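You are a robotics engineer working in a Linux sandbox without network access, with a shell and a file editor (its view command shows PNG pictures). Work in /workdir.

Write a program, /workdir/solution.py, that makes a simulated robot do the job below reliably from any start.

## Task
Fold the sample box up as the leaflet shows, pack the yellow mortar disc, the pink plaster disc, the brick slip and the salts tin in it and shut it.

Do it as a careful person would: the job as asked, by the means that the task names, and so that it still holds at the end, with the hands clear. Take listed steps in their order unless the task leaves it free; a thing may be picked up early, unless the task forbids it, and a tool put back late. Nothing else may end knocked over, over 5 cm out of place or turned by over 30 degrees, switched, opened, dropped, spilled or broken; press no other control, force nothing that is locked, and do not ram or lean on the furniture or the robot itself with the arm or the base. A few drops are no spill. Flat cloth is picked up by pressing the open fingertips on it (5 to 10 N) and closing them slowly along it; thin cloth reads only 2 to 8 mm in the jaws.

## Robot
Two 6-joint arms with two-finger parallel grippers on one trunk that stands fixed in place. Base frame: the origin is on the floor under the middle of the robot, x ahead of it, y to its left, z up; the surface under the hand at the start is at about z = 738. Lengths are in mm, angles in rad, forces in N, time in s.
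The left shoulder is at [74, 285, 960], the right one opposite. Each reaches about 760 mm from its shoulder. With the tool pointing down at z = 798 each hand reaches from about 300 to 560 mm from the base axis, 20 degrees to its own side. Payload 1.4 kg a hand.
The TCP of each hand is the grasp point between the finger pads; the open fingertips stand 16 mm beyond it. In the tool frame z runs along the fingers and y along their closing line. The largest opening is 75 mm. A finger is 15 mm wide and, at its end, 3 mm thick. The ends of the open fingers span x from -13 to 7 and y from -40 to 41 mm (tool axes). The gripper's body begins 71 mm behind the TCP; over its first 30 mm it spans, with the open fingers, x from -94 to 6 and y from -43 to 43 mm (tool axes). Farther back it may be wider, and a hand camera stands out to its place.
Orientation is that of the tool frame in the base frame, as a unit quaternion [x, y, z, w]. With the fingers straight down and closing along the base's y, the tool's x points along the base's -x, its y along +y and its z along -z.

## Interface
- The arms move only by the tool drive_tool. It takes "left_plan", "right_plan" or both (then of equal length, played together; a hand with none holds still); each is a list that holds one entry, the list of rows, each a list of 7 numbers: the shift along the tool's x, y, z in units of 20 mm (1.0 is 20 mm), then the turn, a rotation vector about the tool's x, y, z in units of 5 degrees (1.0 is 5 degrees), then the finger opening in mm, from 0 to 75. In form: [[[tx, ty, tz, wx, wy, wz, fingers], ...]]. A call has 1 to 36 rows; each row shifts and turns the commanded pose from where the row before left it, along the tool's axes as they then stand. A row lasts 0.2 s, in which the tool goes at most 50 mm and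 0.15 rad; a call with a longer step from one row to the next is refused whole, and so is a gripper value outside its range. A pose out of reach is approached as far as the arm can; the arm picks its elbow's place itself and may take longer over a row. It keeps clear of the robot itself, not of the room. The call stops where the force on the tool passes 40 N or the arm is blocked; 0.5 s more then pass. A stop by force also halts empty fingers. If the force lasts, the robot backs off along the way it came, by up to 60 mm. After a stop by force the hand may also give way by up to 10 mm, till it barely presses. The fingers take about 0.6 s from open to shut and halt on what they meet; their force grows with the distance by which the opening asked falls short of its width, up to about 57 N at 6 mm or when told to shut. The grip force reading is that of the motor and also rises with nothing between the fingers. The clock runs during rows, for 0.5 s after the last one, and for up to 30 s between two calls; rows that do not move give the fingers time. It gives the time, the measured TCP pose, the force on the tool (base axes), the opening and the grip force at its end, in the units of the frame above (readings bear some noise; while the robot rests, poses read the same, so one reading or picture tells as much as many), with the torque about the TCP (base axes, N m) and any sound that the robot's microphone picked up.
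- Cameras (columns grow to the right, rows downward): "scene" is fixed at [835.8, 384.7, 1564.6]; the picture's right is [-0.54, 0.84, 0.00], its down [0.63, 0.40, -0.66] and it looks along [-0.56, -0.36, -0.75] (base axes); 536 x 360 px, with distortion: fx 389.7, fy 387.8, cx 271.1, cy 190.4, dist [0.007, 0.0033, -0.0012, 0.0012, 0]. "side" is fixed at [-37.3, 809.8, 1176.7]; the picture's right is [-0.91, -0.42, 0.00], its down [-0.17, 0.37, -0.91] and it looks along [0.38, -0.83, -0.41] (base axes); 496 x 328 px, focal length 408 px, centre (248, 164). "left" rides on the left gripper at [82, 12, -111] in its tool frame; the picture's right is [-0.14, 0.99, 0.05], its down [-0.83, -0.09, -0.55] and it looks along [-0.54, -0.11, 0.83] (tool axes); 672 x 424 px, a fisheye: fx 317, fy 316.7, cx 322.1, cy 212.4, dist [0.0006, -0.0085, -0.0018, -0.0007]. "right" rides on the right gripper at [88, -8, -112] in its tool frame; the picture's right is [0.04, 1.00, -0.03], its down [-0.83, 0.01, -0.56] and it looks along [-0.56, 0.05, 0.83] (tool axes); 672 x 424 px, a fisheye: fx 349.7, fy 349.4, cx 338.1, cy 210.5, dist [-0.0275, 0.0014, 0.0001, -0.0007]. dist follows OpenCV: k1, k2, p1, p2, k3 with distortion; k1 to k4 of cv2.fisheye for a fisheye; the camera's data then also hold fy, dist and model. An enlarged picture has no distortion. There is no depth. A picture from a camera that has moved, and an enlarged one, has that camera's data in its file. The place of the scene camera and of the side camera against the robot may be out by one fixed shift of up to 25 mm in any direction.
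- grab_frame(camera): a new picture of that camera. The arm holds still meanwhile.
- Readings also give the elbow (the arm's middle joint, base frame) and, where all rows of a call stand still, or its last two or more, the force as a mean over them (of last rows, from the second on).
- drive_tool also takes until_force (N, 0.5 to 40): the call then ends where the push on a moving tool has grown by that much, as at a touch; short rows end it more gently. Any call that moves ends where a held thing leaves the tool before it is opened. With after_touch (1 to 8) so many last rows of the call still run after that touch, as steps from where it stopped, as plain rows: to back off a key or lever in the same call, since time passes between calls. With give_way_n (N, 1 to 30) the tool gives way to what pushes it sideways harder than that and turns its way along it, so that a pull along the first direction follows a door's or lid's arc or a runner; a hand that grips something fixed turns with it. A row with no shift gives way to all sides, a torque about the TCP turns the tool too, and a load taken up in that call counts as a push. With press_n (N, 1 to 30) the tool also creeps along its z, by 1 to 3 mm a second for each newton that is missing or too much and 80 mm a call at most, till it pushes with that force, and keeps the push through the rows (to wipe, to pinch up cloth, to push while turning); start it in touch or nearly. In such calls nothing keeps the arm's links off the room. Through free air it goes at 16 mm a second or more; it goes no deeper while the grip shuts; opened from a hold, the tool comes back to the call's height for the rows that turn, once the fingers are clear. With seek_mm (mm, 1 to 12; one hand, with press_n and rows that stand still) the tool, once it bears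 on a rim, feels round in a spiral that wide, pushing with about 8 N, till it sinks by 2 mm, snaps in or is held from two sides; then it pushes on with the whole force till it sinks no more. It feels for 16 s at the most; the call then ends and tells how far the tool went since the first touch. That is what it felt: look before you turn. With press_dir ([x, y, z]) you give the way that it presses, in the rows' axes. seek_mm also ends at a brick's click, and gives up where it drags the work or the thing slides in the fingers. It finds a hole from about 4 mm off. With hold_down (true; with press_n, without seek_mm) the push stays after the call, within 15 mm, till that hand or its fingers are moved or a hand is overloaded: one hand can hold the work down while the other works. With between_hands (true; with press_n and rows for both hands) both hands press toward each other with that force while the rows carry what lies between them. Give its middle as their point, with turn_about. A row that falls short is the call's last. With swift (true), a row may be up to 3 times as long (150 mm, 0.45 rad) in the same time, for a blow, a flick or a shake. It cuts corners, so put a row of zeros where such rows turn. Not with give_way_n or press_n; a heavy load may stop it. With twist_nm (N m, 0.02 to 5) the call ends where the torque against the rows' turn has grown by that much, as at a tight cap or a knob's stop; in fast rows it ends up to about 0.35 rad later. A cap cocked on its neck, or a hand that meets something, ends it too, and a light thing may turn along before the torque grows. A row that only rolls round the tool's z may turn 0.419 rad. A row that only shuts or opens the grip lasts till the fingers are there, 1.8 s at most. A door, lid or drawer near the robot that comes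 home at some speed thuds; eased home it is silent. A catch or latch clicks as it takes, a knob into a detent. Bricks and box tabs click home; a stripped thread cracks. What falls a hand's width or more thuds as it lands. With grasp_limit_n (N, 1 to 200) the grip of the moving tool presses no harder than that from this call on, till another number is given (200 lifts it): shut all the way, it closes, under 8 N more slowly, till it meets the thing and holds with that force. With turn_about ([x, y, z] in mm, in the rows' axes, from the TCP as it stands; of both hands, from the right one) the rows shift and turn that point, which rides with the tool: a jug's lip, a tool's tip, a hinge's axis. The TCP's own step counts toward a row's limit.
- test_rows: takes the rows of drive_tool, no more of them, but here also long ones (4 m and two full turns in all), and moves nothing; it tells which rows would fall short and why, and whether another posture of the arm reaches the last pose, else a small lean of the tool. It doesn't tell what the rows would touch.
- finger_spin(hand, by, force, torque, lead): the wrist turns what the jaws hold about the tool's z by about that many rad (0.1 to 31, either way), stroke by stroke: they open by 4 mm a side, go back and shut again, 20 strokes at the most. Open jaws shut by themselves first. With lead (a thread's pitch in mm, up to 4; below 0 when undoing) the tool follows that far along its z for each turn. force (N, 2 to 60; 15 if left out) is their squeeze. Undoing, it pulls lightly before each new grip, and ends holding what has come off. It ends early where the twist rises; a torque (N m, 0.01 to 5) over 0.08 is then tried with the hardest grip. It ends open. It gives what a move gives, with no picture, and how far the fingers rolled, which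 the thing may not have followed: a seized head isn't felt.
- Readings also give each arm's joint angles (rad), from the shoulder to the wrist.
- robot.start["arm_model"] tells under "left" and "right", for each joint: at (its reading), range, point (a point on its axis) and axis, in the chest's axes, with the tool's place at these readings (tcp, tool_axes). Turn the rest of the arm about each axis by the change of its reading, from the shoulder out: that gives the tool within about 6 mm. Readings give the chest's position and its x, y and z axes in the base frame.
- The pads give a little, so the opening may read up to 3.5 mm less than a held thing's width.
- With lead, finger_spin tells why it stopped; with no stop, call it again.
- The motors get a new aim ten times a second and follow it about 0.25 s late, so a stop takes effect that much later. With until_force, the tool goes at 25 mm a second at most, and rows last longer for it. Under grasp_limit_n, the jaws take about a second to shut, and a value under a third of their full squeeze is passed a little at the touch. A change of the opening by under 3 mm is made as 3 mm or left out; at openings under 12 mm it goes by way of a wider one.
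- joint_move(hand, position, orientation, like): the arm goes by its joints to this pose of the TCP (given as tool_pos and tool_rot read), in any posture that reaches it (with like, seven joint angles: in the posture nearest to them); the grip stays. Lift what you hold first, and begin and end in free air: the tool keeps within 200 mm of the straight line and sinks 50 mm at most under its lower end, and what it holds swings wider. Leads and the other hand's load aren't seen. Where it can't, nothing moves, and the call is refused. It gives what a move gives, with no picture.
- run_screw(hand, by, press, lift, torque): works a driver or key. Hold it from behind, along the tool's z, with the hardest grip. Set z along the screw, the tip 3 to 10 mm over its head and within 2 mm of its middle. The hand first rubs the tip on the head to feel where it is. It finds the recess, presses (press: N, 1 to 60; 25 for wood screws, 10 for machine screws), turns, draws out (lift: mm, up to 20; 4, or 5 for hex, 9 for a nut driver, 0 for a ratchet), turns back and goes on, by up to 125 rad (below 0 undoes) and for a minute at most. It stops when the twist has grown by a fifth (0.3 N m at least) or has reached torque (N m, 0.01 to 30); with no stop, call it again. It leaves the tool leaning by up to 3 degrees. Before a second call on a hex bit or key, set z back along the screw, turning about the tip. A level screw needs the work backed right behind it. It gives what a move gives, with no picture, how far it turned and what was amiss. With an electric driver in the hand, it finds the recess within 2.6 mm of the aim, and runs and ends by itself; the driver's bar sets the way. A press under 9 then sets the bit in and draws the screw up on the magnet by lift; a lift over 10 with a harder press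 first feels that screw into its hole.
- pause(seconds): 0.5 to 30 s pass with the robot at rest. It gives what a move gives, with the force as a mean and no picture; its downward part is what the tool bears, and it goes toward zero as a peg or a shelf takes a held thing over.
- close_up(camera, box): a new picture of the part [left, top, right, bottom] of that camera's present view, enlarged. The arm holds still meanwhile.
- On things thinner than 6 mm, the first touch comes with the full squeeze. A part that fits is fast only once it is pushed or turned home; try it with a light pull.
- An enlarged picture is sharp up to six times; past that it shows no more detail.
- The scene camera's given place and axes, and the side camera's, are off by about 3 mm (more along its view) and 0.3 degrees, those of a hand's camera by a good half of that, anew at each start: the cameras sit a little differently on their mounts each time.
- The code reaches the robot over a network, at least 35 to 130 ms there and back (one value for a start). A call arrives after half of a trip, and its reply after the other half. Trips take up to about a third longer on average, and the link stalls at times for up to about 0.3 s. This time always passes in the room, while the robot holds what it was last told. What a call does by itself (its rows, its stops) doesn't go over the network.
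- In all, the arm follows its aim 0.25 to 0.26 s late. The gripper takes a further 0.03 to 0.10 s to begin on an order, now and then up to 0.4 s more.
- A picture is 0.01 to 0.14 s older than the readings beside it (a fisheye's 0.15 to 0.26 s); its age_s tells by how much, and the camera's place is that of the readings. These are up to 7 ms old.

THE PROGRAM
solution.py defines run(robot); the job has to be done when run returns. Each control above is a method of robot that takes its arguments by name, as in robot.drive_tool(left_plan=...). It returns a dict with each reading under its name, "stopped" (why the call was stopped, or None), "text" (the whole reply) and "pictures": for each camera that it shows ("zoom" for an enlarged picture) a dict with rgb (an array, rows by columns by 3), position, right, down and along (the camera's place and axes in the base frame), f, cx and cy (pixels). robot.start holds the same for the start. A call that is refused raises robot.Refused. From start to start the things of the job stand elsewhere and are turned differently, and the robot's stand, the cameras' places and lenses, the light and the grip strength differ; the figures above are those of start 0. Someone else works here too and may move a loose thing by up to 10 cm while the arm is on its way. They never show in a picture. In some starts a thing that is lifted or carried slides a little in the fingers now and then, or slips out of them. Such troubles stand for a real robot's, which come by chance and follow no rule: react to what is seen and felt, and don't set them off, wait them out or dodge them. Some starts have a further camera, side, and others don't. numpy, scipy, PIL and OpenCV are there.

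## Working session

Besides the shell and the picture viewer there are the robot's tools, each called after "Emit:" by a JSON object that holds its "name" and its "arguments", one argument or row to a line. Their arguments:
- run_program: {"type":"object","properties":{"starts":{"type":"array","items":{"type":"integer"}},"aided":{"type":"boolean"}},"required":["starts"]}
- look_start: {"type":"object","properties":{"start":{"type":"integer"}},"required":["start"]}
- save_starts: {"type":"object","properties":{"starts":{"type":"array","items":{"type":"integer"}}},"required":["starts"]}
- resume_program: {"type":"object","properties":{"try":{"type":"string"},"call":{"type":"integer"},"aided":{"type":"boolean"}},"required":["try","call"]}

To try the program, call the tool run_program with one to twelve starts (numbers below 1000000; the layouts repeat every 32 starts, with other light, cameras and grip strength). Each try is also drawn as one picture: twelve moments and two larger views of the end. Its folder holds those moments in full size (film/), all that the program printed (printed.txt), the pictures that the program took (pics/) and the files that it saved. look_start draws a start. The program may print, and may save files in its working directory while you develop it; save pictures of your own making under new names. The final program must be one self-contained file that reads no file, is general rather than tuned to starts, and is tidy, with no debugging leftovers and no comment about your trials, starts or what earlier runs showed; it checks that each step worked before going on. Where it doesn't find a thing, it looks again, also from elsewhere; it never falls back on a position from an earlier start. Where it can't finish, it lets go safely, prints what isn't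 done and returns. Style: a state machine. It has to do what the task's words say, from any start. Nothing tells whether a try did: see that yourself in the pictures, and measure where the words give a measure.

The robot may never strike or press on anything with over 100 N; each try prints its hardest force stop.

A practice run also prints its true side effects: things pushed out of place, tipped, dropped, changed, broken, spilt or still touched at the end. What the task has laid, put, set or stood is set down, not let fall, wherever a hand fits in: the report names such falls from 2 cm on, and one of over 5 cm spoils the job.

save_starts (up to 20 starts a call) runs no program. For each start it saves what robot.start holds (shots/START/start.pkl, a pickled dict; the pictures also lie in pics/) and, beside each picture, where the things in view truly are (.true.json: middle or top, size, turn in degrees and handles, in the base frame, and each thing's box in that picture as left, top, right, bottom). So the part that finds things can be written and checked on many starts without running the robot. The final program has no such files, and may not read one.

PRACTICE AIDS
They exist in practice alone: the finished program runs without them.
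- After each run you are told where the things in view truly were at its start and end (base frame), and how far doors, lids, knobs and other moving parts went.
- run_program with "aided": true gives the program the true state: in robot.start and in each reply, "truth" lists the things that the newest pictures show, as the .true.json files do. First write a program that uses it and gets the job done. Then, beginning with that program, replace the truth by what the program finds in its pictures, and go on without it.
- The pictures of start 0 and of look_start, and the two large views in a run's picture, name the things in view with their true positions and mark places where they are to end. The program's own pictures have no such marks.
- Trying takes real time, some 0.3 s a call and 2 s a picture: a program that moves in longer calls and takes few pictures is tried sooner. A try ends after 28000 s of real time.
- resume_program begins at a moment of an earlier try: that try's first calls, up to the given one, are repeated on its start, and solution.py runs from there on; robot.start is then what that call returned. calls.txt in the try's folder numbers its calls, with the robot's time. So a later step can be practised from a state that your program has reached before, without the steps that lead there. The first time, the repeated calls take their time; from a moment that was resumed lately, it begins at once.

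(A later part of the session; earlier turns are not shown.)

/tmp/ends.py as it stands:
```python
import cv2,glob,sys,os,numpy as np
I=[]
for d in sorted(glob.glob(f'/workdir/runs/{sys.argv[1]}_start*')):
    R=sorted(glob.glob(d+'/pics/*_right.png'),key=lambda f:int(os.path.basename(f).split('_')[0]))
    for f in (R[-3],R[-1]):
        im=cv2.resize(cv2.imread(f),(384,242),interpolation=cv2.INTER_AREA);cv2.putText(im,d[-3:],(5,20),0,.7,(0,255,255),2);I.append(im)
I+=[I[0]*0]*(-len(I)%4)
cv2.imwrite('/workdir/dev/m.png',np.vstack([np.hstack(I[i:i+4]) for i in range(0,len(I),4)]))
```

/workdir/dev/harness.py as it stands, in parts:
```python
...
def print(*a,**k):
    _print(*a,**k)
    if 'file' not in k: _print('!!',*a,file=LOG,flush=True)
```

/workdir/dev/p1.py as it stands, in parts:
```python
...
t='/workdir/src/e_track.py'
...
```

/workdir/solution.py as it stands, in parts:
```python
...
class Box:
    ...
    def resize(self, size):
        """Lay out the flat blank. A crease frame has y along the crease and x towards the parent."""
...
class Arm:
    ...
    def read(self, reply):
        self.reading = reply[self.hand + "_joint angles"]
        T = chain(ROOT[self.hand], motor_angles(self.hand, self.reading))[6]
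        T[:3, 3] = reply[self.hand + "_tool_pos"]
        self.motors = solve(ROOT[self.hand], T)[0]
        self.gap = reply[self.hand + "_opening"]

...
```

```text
truly, at the end (base frame, mm): sample box middle [524.0, 16.0, 747.0], turned 9.0 degrees; yellow mortar disc middle [544.0, 82.0, 757.0], turned -63.0 degrees; sample box inside top [524.0, 18.0, 748.0], turned 9.0 degrees; brick slip middle [468.0, 60.0, 758.0], turned 100.0 degrees; sample box left back ear middle [447.0, 94.0, 773.0], turned to 89.6 degrees (shut 90.0, open 0.0); sample box left front ear middle [474.0, -82.0, 773.0], turned to 89.6 degrees (shut 90.0, open 0.0); sample box back wall middle [510.0, 108.0, 773.0], turned to 87.7 degrees (shut 90.0, open 0.0); sample box wall top middle [538.0, -72.0, 799.0], turned to 81.7 degrees (shut 90.0, open 0.0); sample box left lid wing middle [438.0, 7.0, 775.0], turned to 95.8 degrees (shut 90.0, open 0.0); sample box front wall middle [539.0, -75.0, 773.0], turned to 89.5 degrees (shut 90.0, open 0.0); sample box left side middle [433.0, 2.0, 773.0], turned to 89.6 degrees (shut 90.0, open 0.0); sample box inner wall middle [538.0, -68.0, 774.0], turned to 97.5 degrees (shut 90.0, open 0.0); sample box right back ear middle [573.0, 114.0, 772.0], turned to 89.7 degrees (shut 90.0, open 0.0); sample box lid flap middle [537.0, -64.0, 770.0], turned to 85.3 degrees (shut 90.0, open 0.0); sample box lid middle [523.0, 23.0, 795.0], turned to 94.4 degrees (shut 90.0, open 0.0); sample box right front ear middle [601.0, -62.0, 772.0], turned to 89.6 degrees (shut 90.0, open 0.0)
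truly, parts that move: sample box left side turns from 90 (shut) to 0 (open) degrees: 0 at the start, 0 to 150.9 on the way, 89.6 at the end; sample box left back ear turns from 90 (shut) to 0 (open) degrees: 0 at the start, -39.2 to 172 on the way, 89.6 at the end; sample box left front ear turns from 90 (shut) to 0 (open) degrees: -0 at the start, -45.9 to 172 on the way, 89.6 at the end; sample box back wall turns from 90 (shut) to 0 (open) degrees: -0 at the start, -0.3 to 90.5 on the way, 87.7 at the end; sample box front wall turns from 90 (shut) to 0 (open) degrees: -0 at the start, -0.1 to 90.7 on the way, 89.5 at the end; sample box wall top turns from 90 (shut) to 0 (open) degrees: -0 at the start, -1 to 98.1 on the way, 81.7 at the end; sample box left lid wing turns from 90 (shut) to 0 (open) degrees: 0 at the start, 0 to 161.4 on the way, 95.8 at the end; sample box inner wall turns from 90 (shut) to 0 (open) degrees: -0 at the start, -0 to 111.8 on the way, 97.5 at the end
While locking the front wall: stopped in row 6 (left hand): the force on the tool passed its limit at 40 N (the readings are from after the stop); the commanded pose is now the measured one

start 235: the program ran to its end; ended at 1121 s after 566 calls; force stops 0; side effects: none; picture: runs/094_start235/film.png
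truly, at the start (base frame, mm): sample box middle [520.0, 164.0, 751.0], turned 16.0 degrees; yellow mortar disc middle [580.0, -93.0, 759.0], turned 99.0 degrees; sample box inside top [520.0, 165.0, 753.0], turned 16.0 degrees; pink plaster disc middle [405.0, -289.0, 759.0], turned 76.0 degrees; brick slip middle [503.0, -286.0, 759.0], turned -109.0 degrees; salts tin middle [678.0, -231.0, 759.0], turned 142.0 degrees; sample box left side middle [396.0, 128.0, 751.0], turned to 0.0 degrees (shut 90.0, open 0.0); sample box left back ear middle [366.0, 236.0, 751.0], turned to 0.0 degrees (shut 90.0, open 0.0); sample box left front ear middle [427.0, 20.0, 751.0], turned to -0.0 degrees (shut 90.0, open 0.0); sample box left lid wing middle [345.0, 346.0, 751.0], turned to 0.0 degrees (shut 90.0, open 0.0); sample box back wall middle [490.0, 272.0, 751.0], turned to -0.0 degrees (shut 90.0, open 0.0); sample box front wall middle [551.0, 56.0, 751.0], turned to -0.0 degrees (shut 90.0, open 0.0); sample box wall top middle [559.0, 27.0, 751.0], turned to -0.0 degrees (shut 90.0, open 0.0); sample box inner wall middle [567.0, -2.0, 751.0], turned to -0.0 degrees (shut 90.0, open 0.0); sample box lid middle [461.0, 375.0, 751.0], turned to -0.0 degrees (shut 90.0, open 0.0)
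truly, at the end (base frame, mm): sample box middle [506.0, -133.0, 751.0], turned 1.0 degrees; yellow mortar disc middle [445.0, -86.0, 762.0], turned 149.0 degrees; sample box inside top [506.0, -131.0, 753.0], turned 1.0 degrees; pink plaster disc middle [558.0, -167.0, 762.0], turned 93.0 degrees; brick slip middle [552.0, -95.0, 762.0], turned -89.0 degrees; salts tin middle [456.0, -164.0, 762.0], turned -157.0 degrees; sample box left front ear middle [436.0, -216.0, 778.0], turned to 89.6 degrees (shut 90.0, open 0.0); sample box left side middle [403.0, -134.0, 778.0], turned to 89.7 degrees (shut 90.0, open 0.0); sample box left lid wing middle [412.0, -130.0, 781.0], turned to 100.3 degrees (shut 90.0, open 0.0); sample box wall top middle [508.0, -215.0, 805.0], turned to 80.9 degrees (shut 90.0, open 0.0); sample box front wall middle [508.0, -218.0, 778.0], turned to 89.5 degrees (shut 90.0, open 0.0); sample box inner wall middle [508.0, -211.0, 779.0], turned to 98.2 degrees (shut 90.0, open 0.0); sample box lid flap middle [507.0, -207.0, 776.0], turned to 85.5 degrees (shut 90.0, open 0.0); sample box lid middle [506.0, -126.0, 801.0], turned to 94.4 degrees (shut 90.0, open 0.0); sample box left back ear middle [431.0, -52.0, 778.0], turned to 89.5 degrees (shut 90.0, open 0.0); sample box right front ear middle [579.0, -214.0, 778.0], turned to 89.6 degrees (shut 90.0, open 0.0)
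truly, parts that move: sample box left side turns from 90 (shut) to 0 (open) degrees: 0 at the start, 0 to 160.8 on the way, 89.7 at the end; sample box left back ear turns from 90 (shut) to 0 (open) degrees: 0 at the start, -78.1 to 160.2 on the way, 89.5 at the end; sample box left front ear turns from 90 (shut) to 0 (open) degrees: -0 at the start, -78.4 to 172 on the way, 89.6 at the end; sample box left lid wing turns from 90 (shut) to 0 (open) degrees: 0 at the start, 0 to 168.8 on the way, 100.3 at the end; sample box back wall turns from 90 (shut) to 0 (open) degrees: -0 at the start, -0.4 to 90.5 on the way, 88 at the end; sample box front wall turns from 90 (shut) to 0 (open) degrees: -0 at the start, -0.1 to 90.7 on the way, 89.5 at the end; sample box wall top turns from 90 (shut) to 0 (open) degrees: -0 at the start, -0.7 to 97.9 on the way, 80.9 at the end; sample box inner wall turns from 90 (shut) to 0 (open) degrees: -0 at the start, -0 to 111.8 on the way, 98.2 at the end

start 237: the program ran to its end; ended at 1257 s after 594 calls; force stops 0; side effects: none; picture: runs/094_start237/film.png
truly, at the start (base frame, mm): sample box middle [388.0, 280.0, 731.0], turned -10.0 degrees; yellow mortar disc middle [323.0, 11.0, 738.0], turned -59.0 degrees; sample box inside top [389.0, 282.0, 733.0], turned -10.0 degrees; pink plaster disc middle [340.0, -96.0, 738.0], turned 103.0 degrees; brick slip middle [441.0, -4.0, 740.0], turned 42.0 degrees; salts tin middle [544.0, -35.0, 739.0], turned -122.0 degrees; sample box front wall middle [369.0, 169.0, 731.0], turned to -0.0 degrees (shut 90.0, open 0.0); sample box left side middle [268.0, 302.0, 731.0], turned to 0.0 degrees (shut 90.0, open 0.0); sample box wall top middle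 [364.0, 141.0, 731.0], turned to -0.0 degrees (shut 90.0, open 0.0); sample box left front ear middle [249.0, 190.0, 731.0], turned to -0.0 degrees (shut 90.0, open 0.0); sample box back wall middle [408.0, 392.0, 731.0], turned to -0.0 degrees (shut 90.0, open 0.0); sample box inner wall middle [359.0, 113.0, 731.0], turned to -0.0 degrees (shut 90.0, open 0.0); sample box right side middle [508.0, 259.0, 731.0], turned to 0.0 degrees (shut 90.0, open 0.0); sample box left back ear middle [288.0, 412.0, 731.0], turned to 0.0 degrees (shut 90.0, open 0.0); sample box right front ear middle [488.0, 147.0, 731.0], turned to -0.0 degrees (shut 90.0, open 0.0); sample box right back ear middle [528.0, 370.0, 731.0], turned to 0.0 degrees (shut 90.0, open 0.0)
truly, at the end (base frame, mm): sample box middle [438.0, -70.0, 731.0], turned 2.0 degrees; yellow mortar disc middle [484.0, -105.0, 741.0], turned -88.0 degrees; sample box inside top [438.0, -68.0, 733.0], turned 2.0 degrees; pink plaster disc middle [382.0, -25.0, 741.0], turned 105.0 degrees; brick slip middle [480.0, -27.0, 743.0], turned 92.0 degrees; salts tin middle [392.0, -111.0, 742.0], turned 163.0 degrees; sample box left front ear middle [374.0, -156.0, 757.0], turned to 89.6 degrees (shut 90.0, open 0.0); sample box wall top middle [441.0, -154.0, 783.0], turned to 81.5 degrees (shut 90.0, open 0.0); sample box front wall middle [441.0, -158.0, 757.0], turned to 89.5 degrees (shut 90.0, open 0.0); sample box inner wall middle [441.0, -150.0, 758.0], turned to 97.6 degrees (shut 90.0, open 0.0); sample box lid flap middle [441.0, -146.0, 755.0], turned to 85.2 degrees (shut 90.0, open 0.0); sample box left side middle [342.0, -73.0, 757.0], turned to 90.7 degrees (shut 90.0, open 0.0); sample box left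 lid wing middle [348.0, -68.0, 759.0], turned to 96.0 degrees (shut 90.0, open 0.0); sample box lid middle [438.0, -63.0, 779.0], turned to 94.6 degrees (shut 90.0, open 0.0); sample box right front ear middle [507.0, -152.0, 756.0], turned to 89.6 degrees (shut 90.0, open 0.0); sample box left back ear middle [368.0, 12.0, 756.0], turned to 89.5 degrees (shut 90.0, open 0.0)
truly, parts that move: sample box front wall turns from 90 (shut) to 0 (open) degrees: -0 at the start, -0.1 to 90.8 on the way, 89.5 at the end; sample box left side turns from 90 (shut) to 0 (open) degrees: 0 at the start, 0 to 158.8 on the way, 90.7 at the end; sample box wall top turns from 90 (shut) to 0 (open) degrees: -0 at the start, -0.9 to 98.1 on the way, 81.5 at the end; sample box left front ear turns from 90 (shut) to 0 (open) degrees: -0 at the start, -72.3 to 172 on the way, 89.6 at the end; sample box back wall turns from 90 (shut) to 0 (open) degrees: -0 at the start, -0.1 to 90.5 on the way, 87.7 at the end; sample box inner wall turns from 90 (shut) to 0 (open) degrees: -0 at the start, -0 to 110.3 on the way, 97.6 at the end; sample box right side turns from 90 (shut) to 0 (open) degrees: 0 at the start, 0 to 161.1 on the way, 91.5 at the end; sample box left back ear turns from 90 (shut) to 0 (open) degrees: 0 at the start, -66.9 to 159.7 on the way, 89.5 at the end

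start 238: the program ran to its end; ended at 1176 s after 590 calls; force stops 0; side effects: none; picture: runs/094_start238/film.png
truly, at the start (base frame, mm): sample box middle [530.0, 278.0, 739.0], turned 51.0 degrees; yellow mortar disc middle [547.0, -6.0, 747.0], turned -93.0 degrees; sample box inside top [529.0, 279.0, 740.0], turned 51.0 degrees; pink plaster disc middle [451.0, -127.0, 747.0], turned -64.0 degrees; brick slip middle [642.0, -121.0, 747.0], turned -8.0 degrees; salts tin middle [555.0, -327.0, 747.0], turned -88.0 degrees; sample box left back ear middle [362.0, 268.0, 739.0], turned to 0.0 degrees (shut 90.0, open 0.0); sample box left side middle [459.0, 190.0, 739.0], turned to 0.0 degrees (shut 90.0, open 0.0); sample box left lid wing middle [272.0, 353.0, 739.0], turned to 0.0 degrees (shut 90.0, open 0.0); sample box left front ear middle [555.0, 113.0, 739.0], turned to -0.0 degrees (shut 90.0, open 0.0); sample box back wall middle [433.0, 356.0, 739.0], turned to -0.0 degrees (shut 90.0, open 0.0); sample box lid middle [339.0, 432.0, 739.0], turned to -0.0 degrees (shut 90.0, open 0.0); sample box front wall middle [628.0, 200.0, 739.0], turned to -0.0 degrees (shut 90.0, open 0.0); sample box wall top middle [651.0, 181.0, 739.0], turned to -0.0 degrees (shut 90.0, open 0.0); sample box inner wall middle [673.0, 164.0, 739.0], turned to 0.0 degrees (shut 90.0, open 0.0); sample box right back ear middle [504.0, 444.0, 739.0], turned to 0.0 degrees (shut 90.0, open 0.0)
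truly, at the end (base frame, mm): sample box middle [518.0, -59.0, 739.0], turned 8.0 degrees; yellow mortar disc middle [465.0, -6.0, 750.0], turned -70.0 degrees; sample box inside top [518.0, -58.0, 740.0], turned 8.0 degrees; pink plaster disc middle [482.0, -115.0, 750.0], turned -72.0 degrees; brick slip middle [554.0, -97.0, 750.0], turned 98.0 degrees; salts tin middle [542.0, 6.0, 750.0], turned -51.0 degrees; sample box left front ear middle [470.0, -163.0, 765.0], turned to 89.6 degrees (shut 90.0, open 0.0); sample box wall top middle [531.0, -155.0, 791.0], turned to 80.9 degrees (shut 90.0, open 0.0); sample box left side middle [431.0, -71.0, 765.0], turned to 89.6 degrees (shut 90.0, open 0.0); sample box left lid wing middle [437.0, -66.0, 767.0], turned to 95.5 degrees (shut 90.0, open 0.0); sample box front wall middle [531.0, -158.0, 765.0], turned to 89.5 degrees (shut 90.0, open 0.0); sample box inner wall middle [530.0, -151.0, 766.0], turned to 98.3 degrees (shut 90.0, open 0.0); sample box lid flap middle [529.0, -146.0, 762.0], turned to 85.6 degrees (shut 90.0, open 0.0); sample box left back ear middle [447.0, 28.0, 765.0], turned to 90.0 degrees (shut 90.0, open 0.0); sample box lid middle [517.0, -53.0, 787.0], turned to 94.2 degrees (shut 90.0, open 0.0); sample box right front ear middle [590.0, -147.0, 764.0], turned to 89.6 degrees (shut 90.0, open 0.0)
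truly, parts that move: sample box left back ear turns from 90 (shut) to 0 (open) degrees: 0 at the start, -77.2 to 172 on the way, 90 at the end; sample box left side turns from 90 (shut) to 0 (open) degrees: 0 at the start, 0 to 160.4 on the way, 89.6 at the end; sample box left lid wing turns from 90 (shut) to 0 (open) degrees: 0 at the start, 0 to 160.8 on the way, 95.5 at the end; sample box left front ear turns from 90 (shut) to 0 (open) degrees: -0 at the start, -77.4 to 172 on the way, 89.6 at the end; sample box back wall turns from 90 (shut) to 0 (open) degrees: -0 at the start, -0.3 to 87.8 on the way, 87.8 at the end; sample box lid turns from 90 (shut) to 0 (open) degrees: -0 at the start, -2.2 to 94.2 on the way, 94.2 at the end; sample box front wall turns from 90 (shut) to 0 (open) degrees: -0 at the start, -0.1 to 90.7 on the way, 89.5 at the end; sample box wall top turns from 90 (shut) to 0 (open) degrees: -0 at the start, -1.2 to 98 on the way, 80.9 at the end

start 240: the program ran to its end; ended at 1276 s after 593 calls; force stops 0; side effects: none; picture: runs/094_start240/film.png
truly, at the start (base frame, mm): sample box middle [496.0, 179.0, 741.0], turned -37.0 degrees; yellow mortar disc middle [283.0, -67.0, 749.0], turned -42.0 degrees; sample box inside top [497.0, 181.0, 742.0], turned -37.0 degrees; pink plaster disc middle [307.0, -210.0, 749.0], turned -146.0 degrees; brick slip middle [384.0, -84.0, 748.0], turned -78.0 degrees; salts tin middle [483.0, -311.0, 749.0], turned 25.0 degrees; sample box left front ear middle [327.0, 168.0, 741.0], turned to -0.0 degrees (shut 90.0, open 0.0); sample box inner wall middle [394.0, 43.0, 741.0], turned to -0.0 degrees (shut 90.0, open 0.0); sample box wall top middle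 [412.0, 67.0, 741.0], turned to -0.0 degrees (shut 90.0, open 0.0); sample box front wall middle [430.0, 91.0, 741.0], turned to -0.0 degrees (shut 90.0, open 0.0); sample box left side middle [393.0, 257.0, 741.0], turned to 0.0 degrees (shut 90.0, open 0.0); sample box right front ear middle [533.0, 13.0, 741.0], turned to -0.0 degrees (shut 90.0, open 0.0); sample box right side middle [599.0, 102.0, 741.0], turned to 0.0 degrees (shut 90.0, open 0.0); sample box left back ear middle [459.0, 344.0, 741.0], turned to 0.0 degrees (shut 90.0, open 0.0); sample box back wall middle [563.0, 268.0, 741.0], turned to -0.0 degrees (shut 90.0, open 0.0)
truly, at the end (base frame, mm): sample box middle [533.0, -44.0, 741.0], turned -1.0 degrees; yellow mortar disc middle [475.0, -79.0, 752.0], turned -74.0 degrees; sample box inside top [533.0, -43.0, 742.0], turned -1.0 degrees; pink plaster disc middle [582.0, -77.0, 752.0], turned -116.0 degrees; brick slip middle [481.0, -8.0, 751.0], turned -92.0 degrees; salts tin middle [584.0, 2.0, 752.0], turned 55.0 degrees; sample box left front ear middle [460.0, -123.0, 768.0], turned to 89.6 degrees (shut 90.0, open 0.0); sample box wall top middle [531.0, -125.0, 795.0], turned to 80.1 degrees (shut 90.0, open 0.0); sample box front wall middle [531.0, -128.0, 768.0], turned to 89.6 degrees (shut 90.0, open 0.0); sample box left side middle [431.0, -42.0, 768.0], turned to 90.3 degrees (shut 90.0, open 0.0); sample box inner wall middle [531.0, -121.0, 769.0], turned to 99.0 degrees (shut 90.0, open 0.0); sample box left back ear middle [462.0, 36.0, 768.0], turned to 93.8 degrees (shut 90.0, open 0.0); sample box lid flap middle [531.0, -117.0, 766.0], turned to 85.7 degrees (shut 90.0, open 0.0); sample box left lid wing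 middle [440.0, -38.0, 771.0], turned to 101.3 degrees (shut 90.0, open 0.0); sample box back wall middle [535.0, 40.0, 768.0], turned to 88.2 degrees (shut 90.0, open 0.0); sample box lid middle [533.0, -38.0, 791.0], turned to 94.2 degrees (shut 90.0, open 0.0)
truly, parts that move: sample box left front ear turns from 90 (shut) to 0 (open) degrees: -0 at the start, -71.6 to 172 on the way, 89.6 at the end; sample box inner wall turns from 90 (shut) to 0 (open) degrees: -0 at the start, -0 to 111 on the way, 99 at the end; sample box wall top turns from 90 (shut) to 0 (open) degrees: -0 at the start, -1.1 to 98.1 on the way, 80.1 at the end; sample box front wall turns from 90 (shut) to 0 (open) degrees: -0 at the start, -0.1 to 90.7 on the way, 89.6 at the end; sample box left side turns from 90 (shut) to 0 (open) degrees: 0 at the start, 0 to 158.8 on the way, 90.3 at the end; sample box right front ear turns from 90 (shut) to 0 (open) degrees: -0 at the start, -77.5 to 172 on the way, 89.6 at the end; sample box right side turns from 90 (shut) to 0 (open) degrees: 0 at the start, 0 to 160.6 on the way, 91.4 at the end; sample box left back ear turns from 90 (shut) to 0 (open) degrees: 0 at the start, -64.9 to 172 on the way, 93.8 at the end
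```

```bash
cd /workdir; python3 /tmp/ends.py 094; python3 - <<'E'
import cv2,glob,numpy as np
I=[]
for d in sorted(glob.glob('/workdir/runs/094_start*')):
    im=cv2.resize(cv2.imread(sorted(glob.glob(d+'/film/*.png'))[-1]),(480,322));cv2.putText(im,d[-3:],(5,20),0,.7,(0,255,255),2);I.append(im)
I+=[I[0]*0]*2
cv2.imwrite('/workdir/dev/m2.png',np.vstack([np.hstack(I[i:i+4]) for i in range(0,12,4)]))
E
cmp solution.py runs/094_start224/solution.py && echo same
```

```text
same
```

View /workdir/dev/m.png

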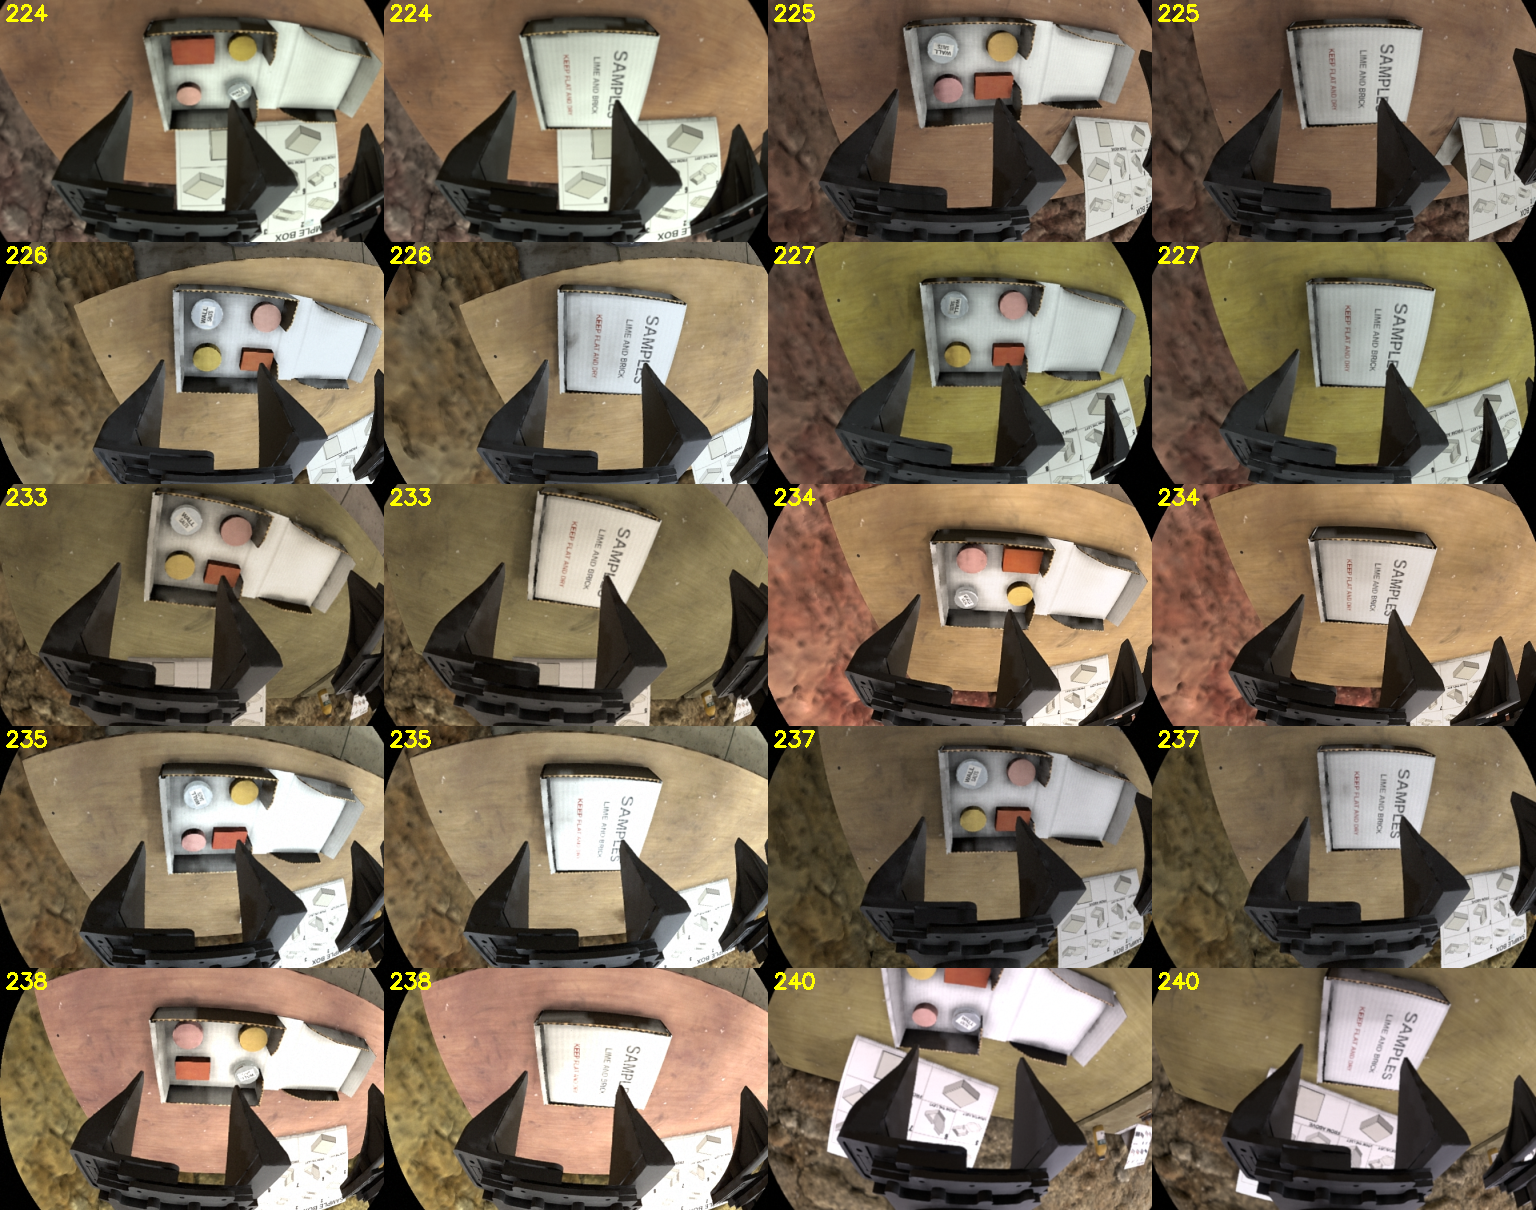

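View /workdir/dev/m2.png

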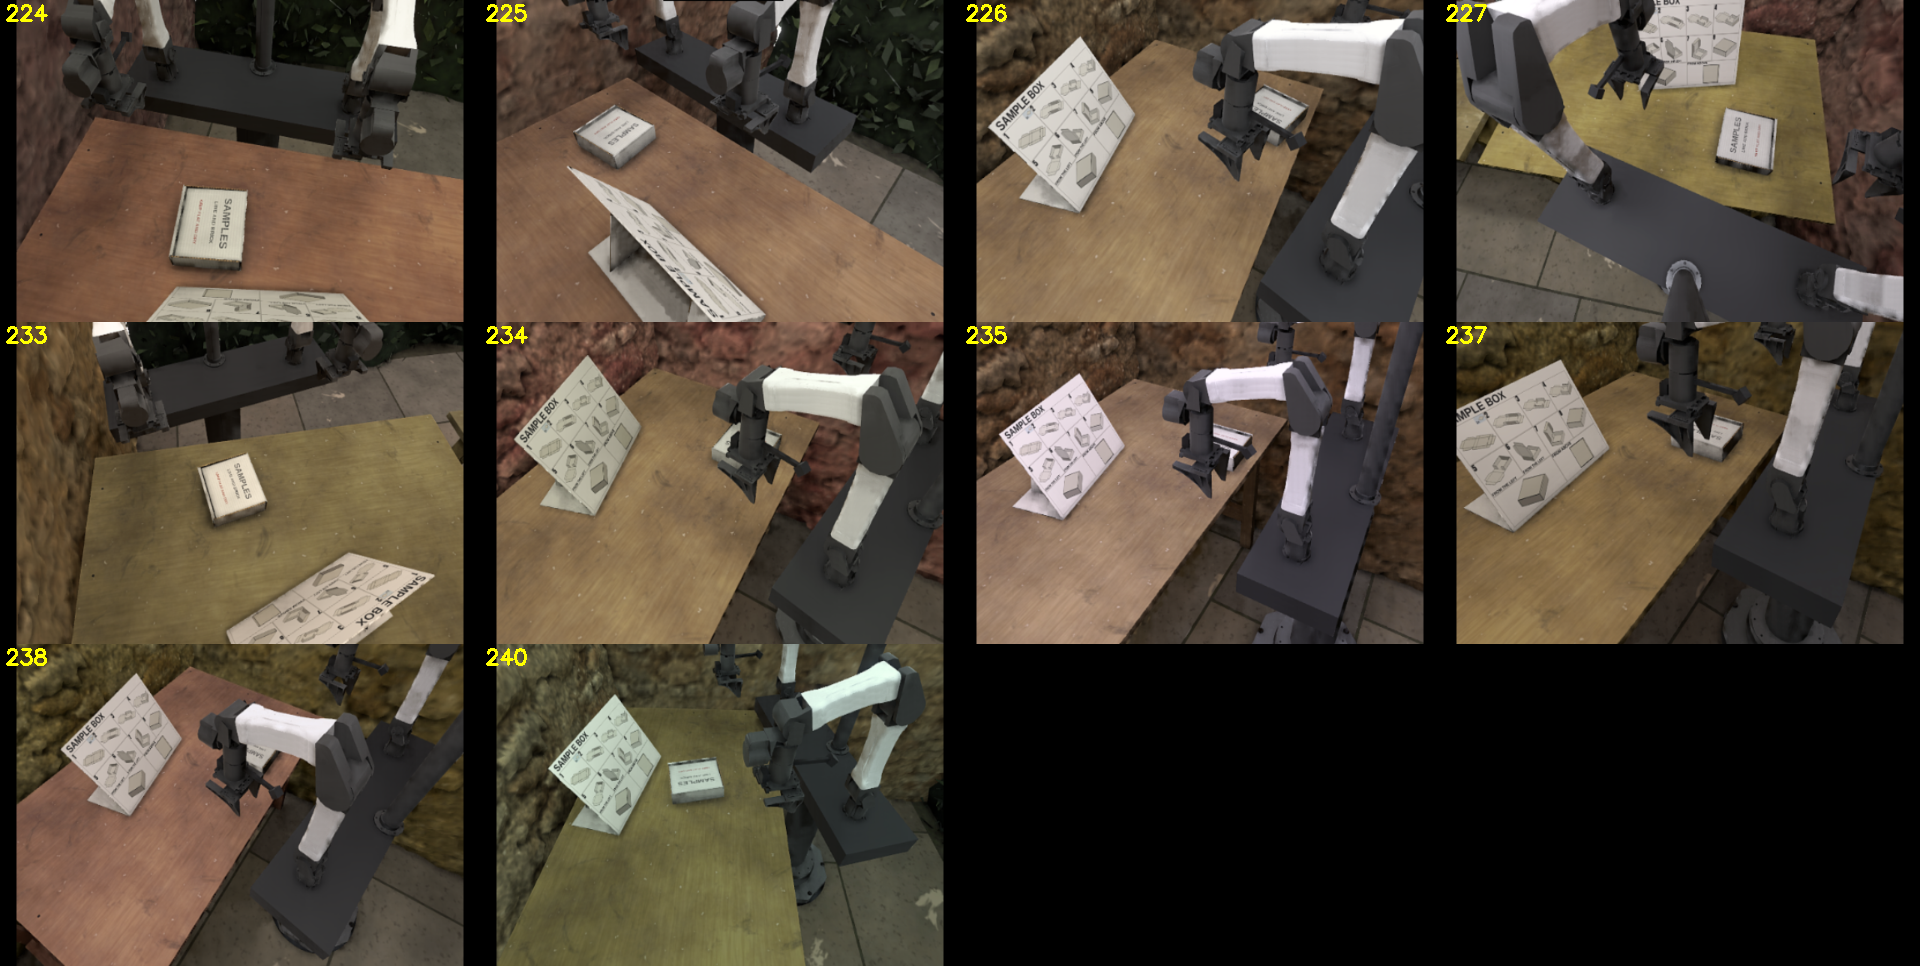

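```bash
cd /workdir && cmp solution.py dev/solution_094.py && echo "identical to tested build" && python3 -c "import ast;t=ast.parse(open('solution.py').read());print('run defined:',any(isinstance(n,ast.FunctionDef) and n.name=='run' for n in t.body))"; grep -nE "\bopen\(|imread|np\.load|pickle|truth|imwrite" solution.py; wc -l solution.py
```

```text
identical to tested build
run defined: True
2436 solution.py
```

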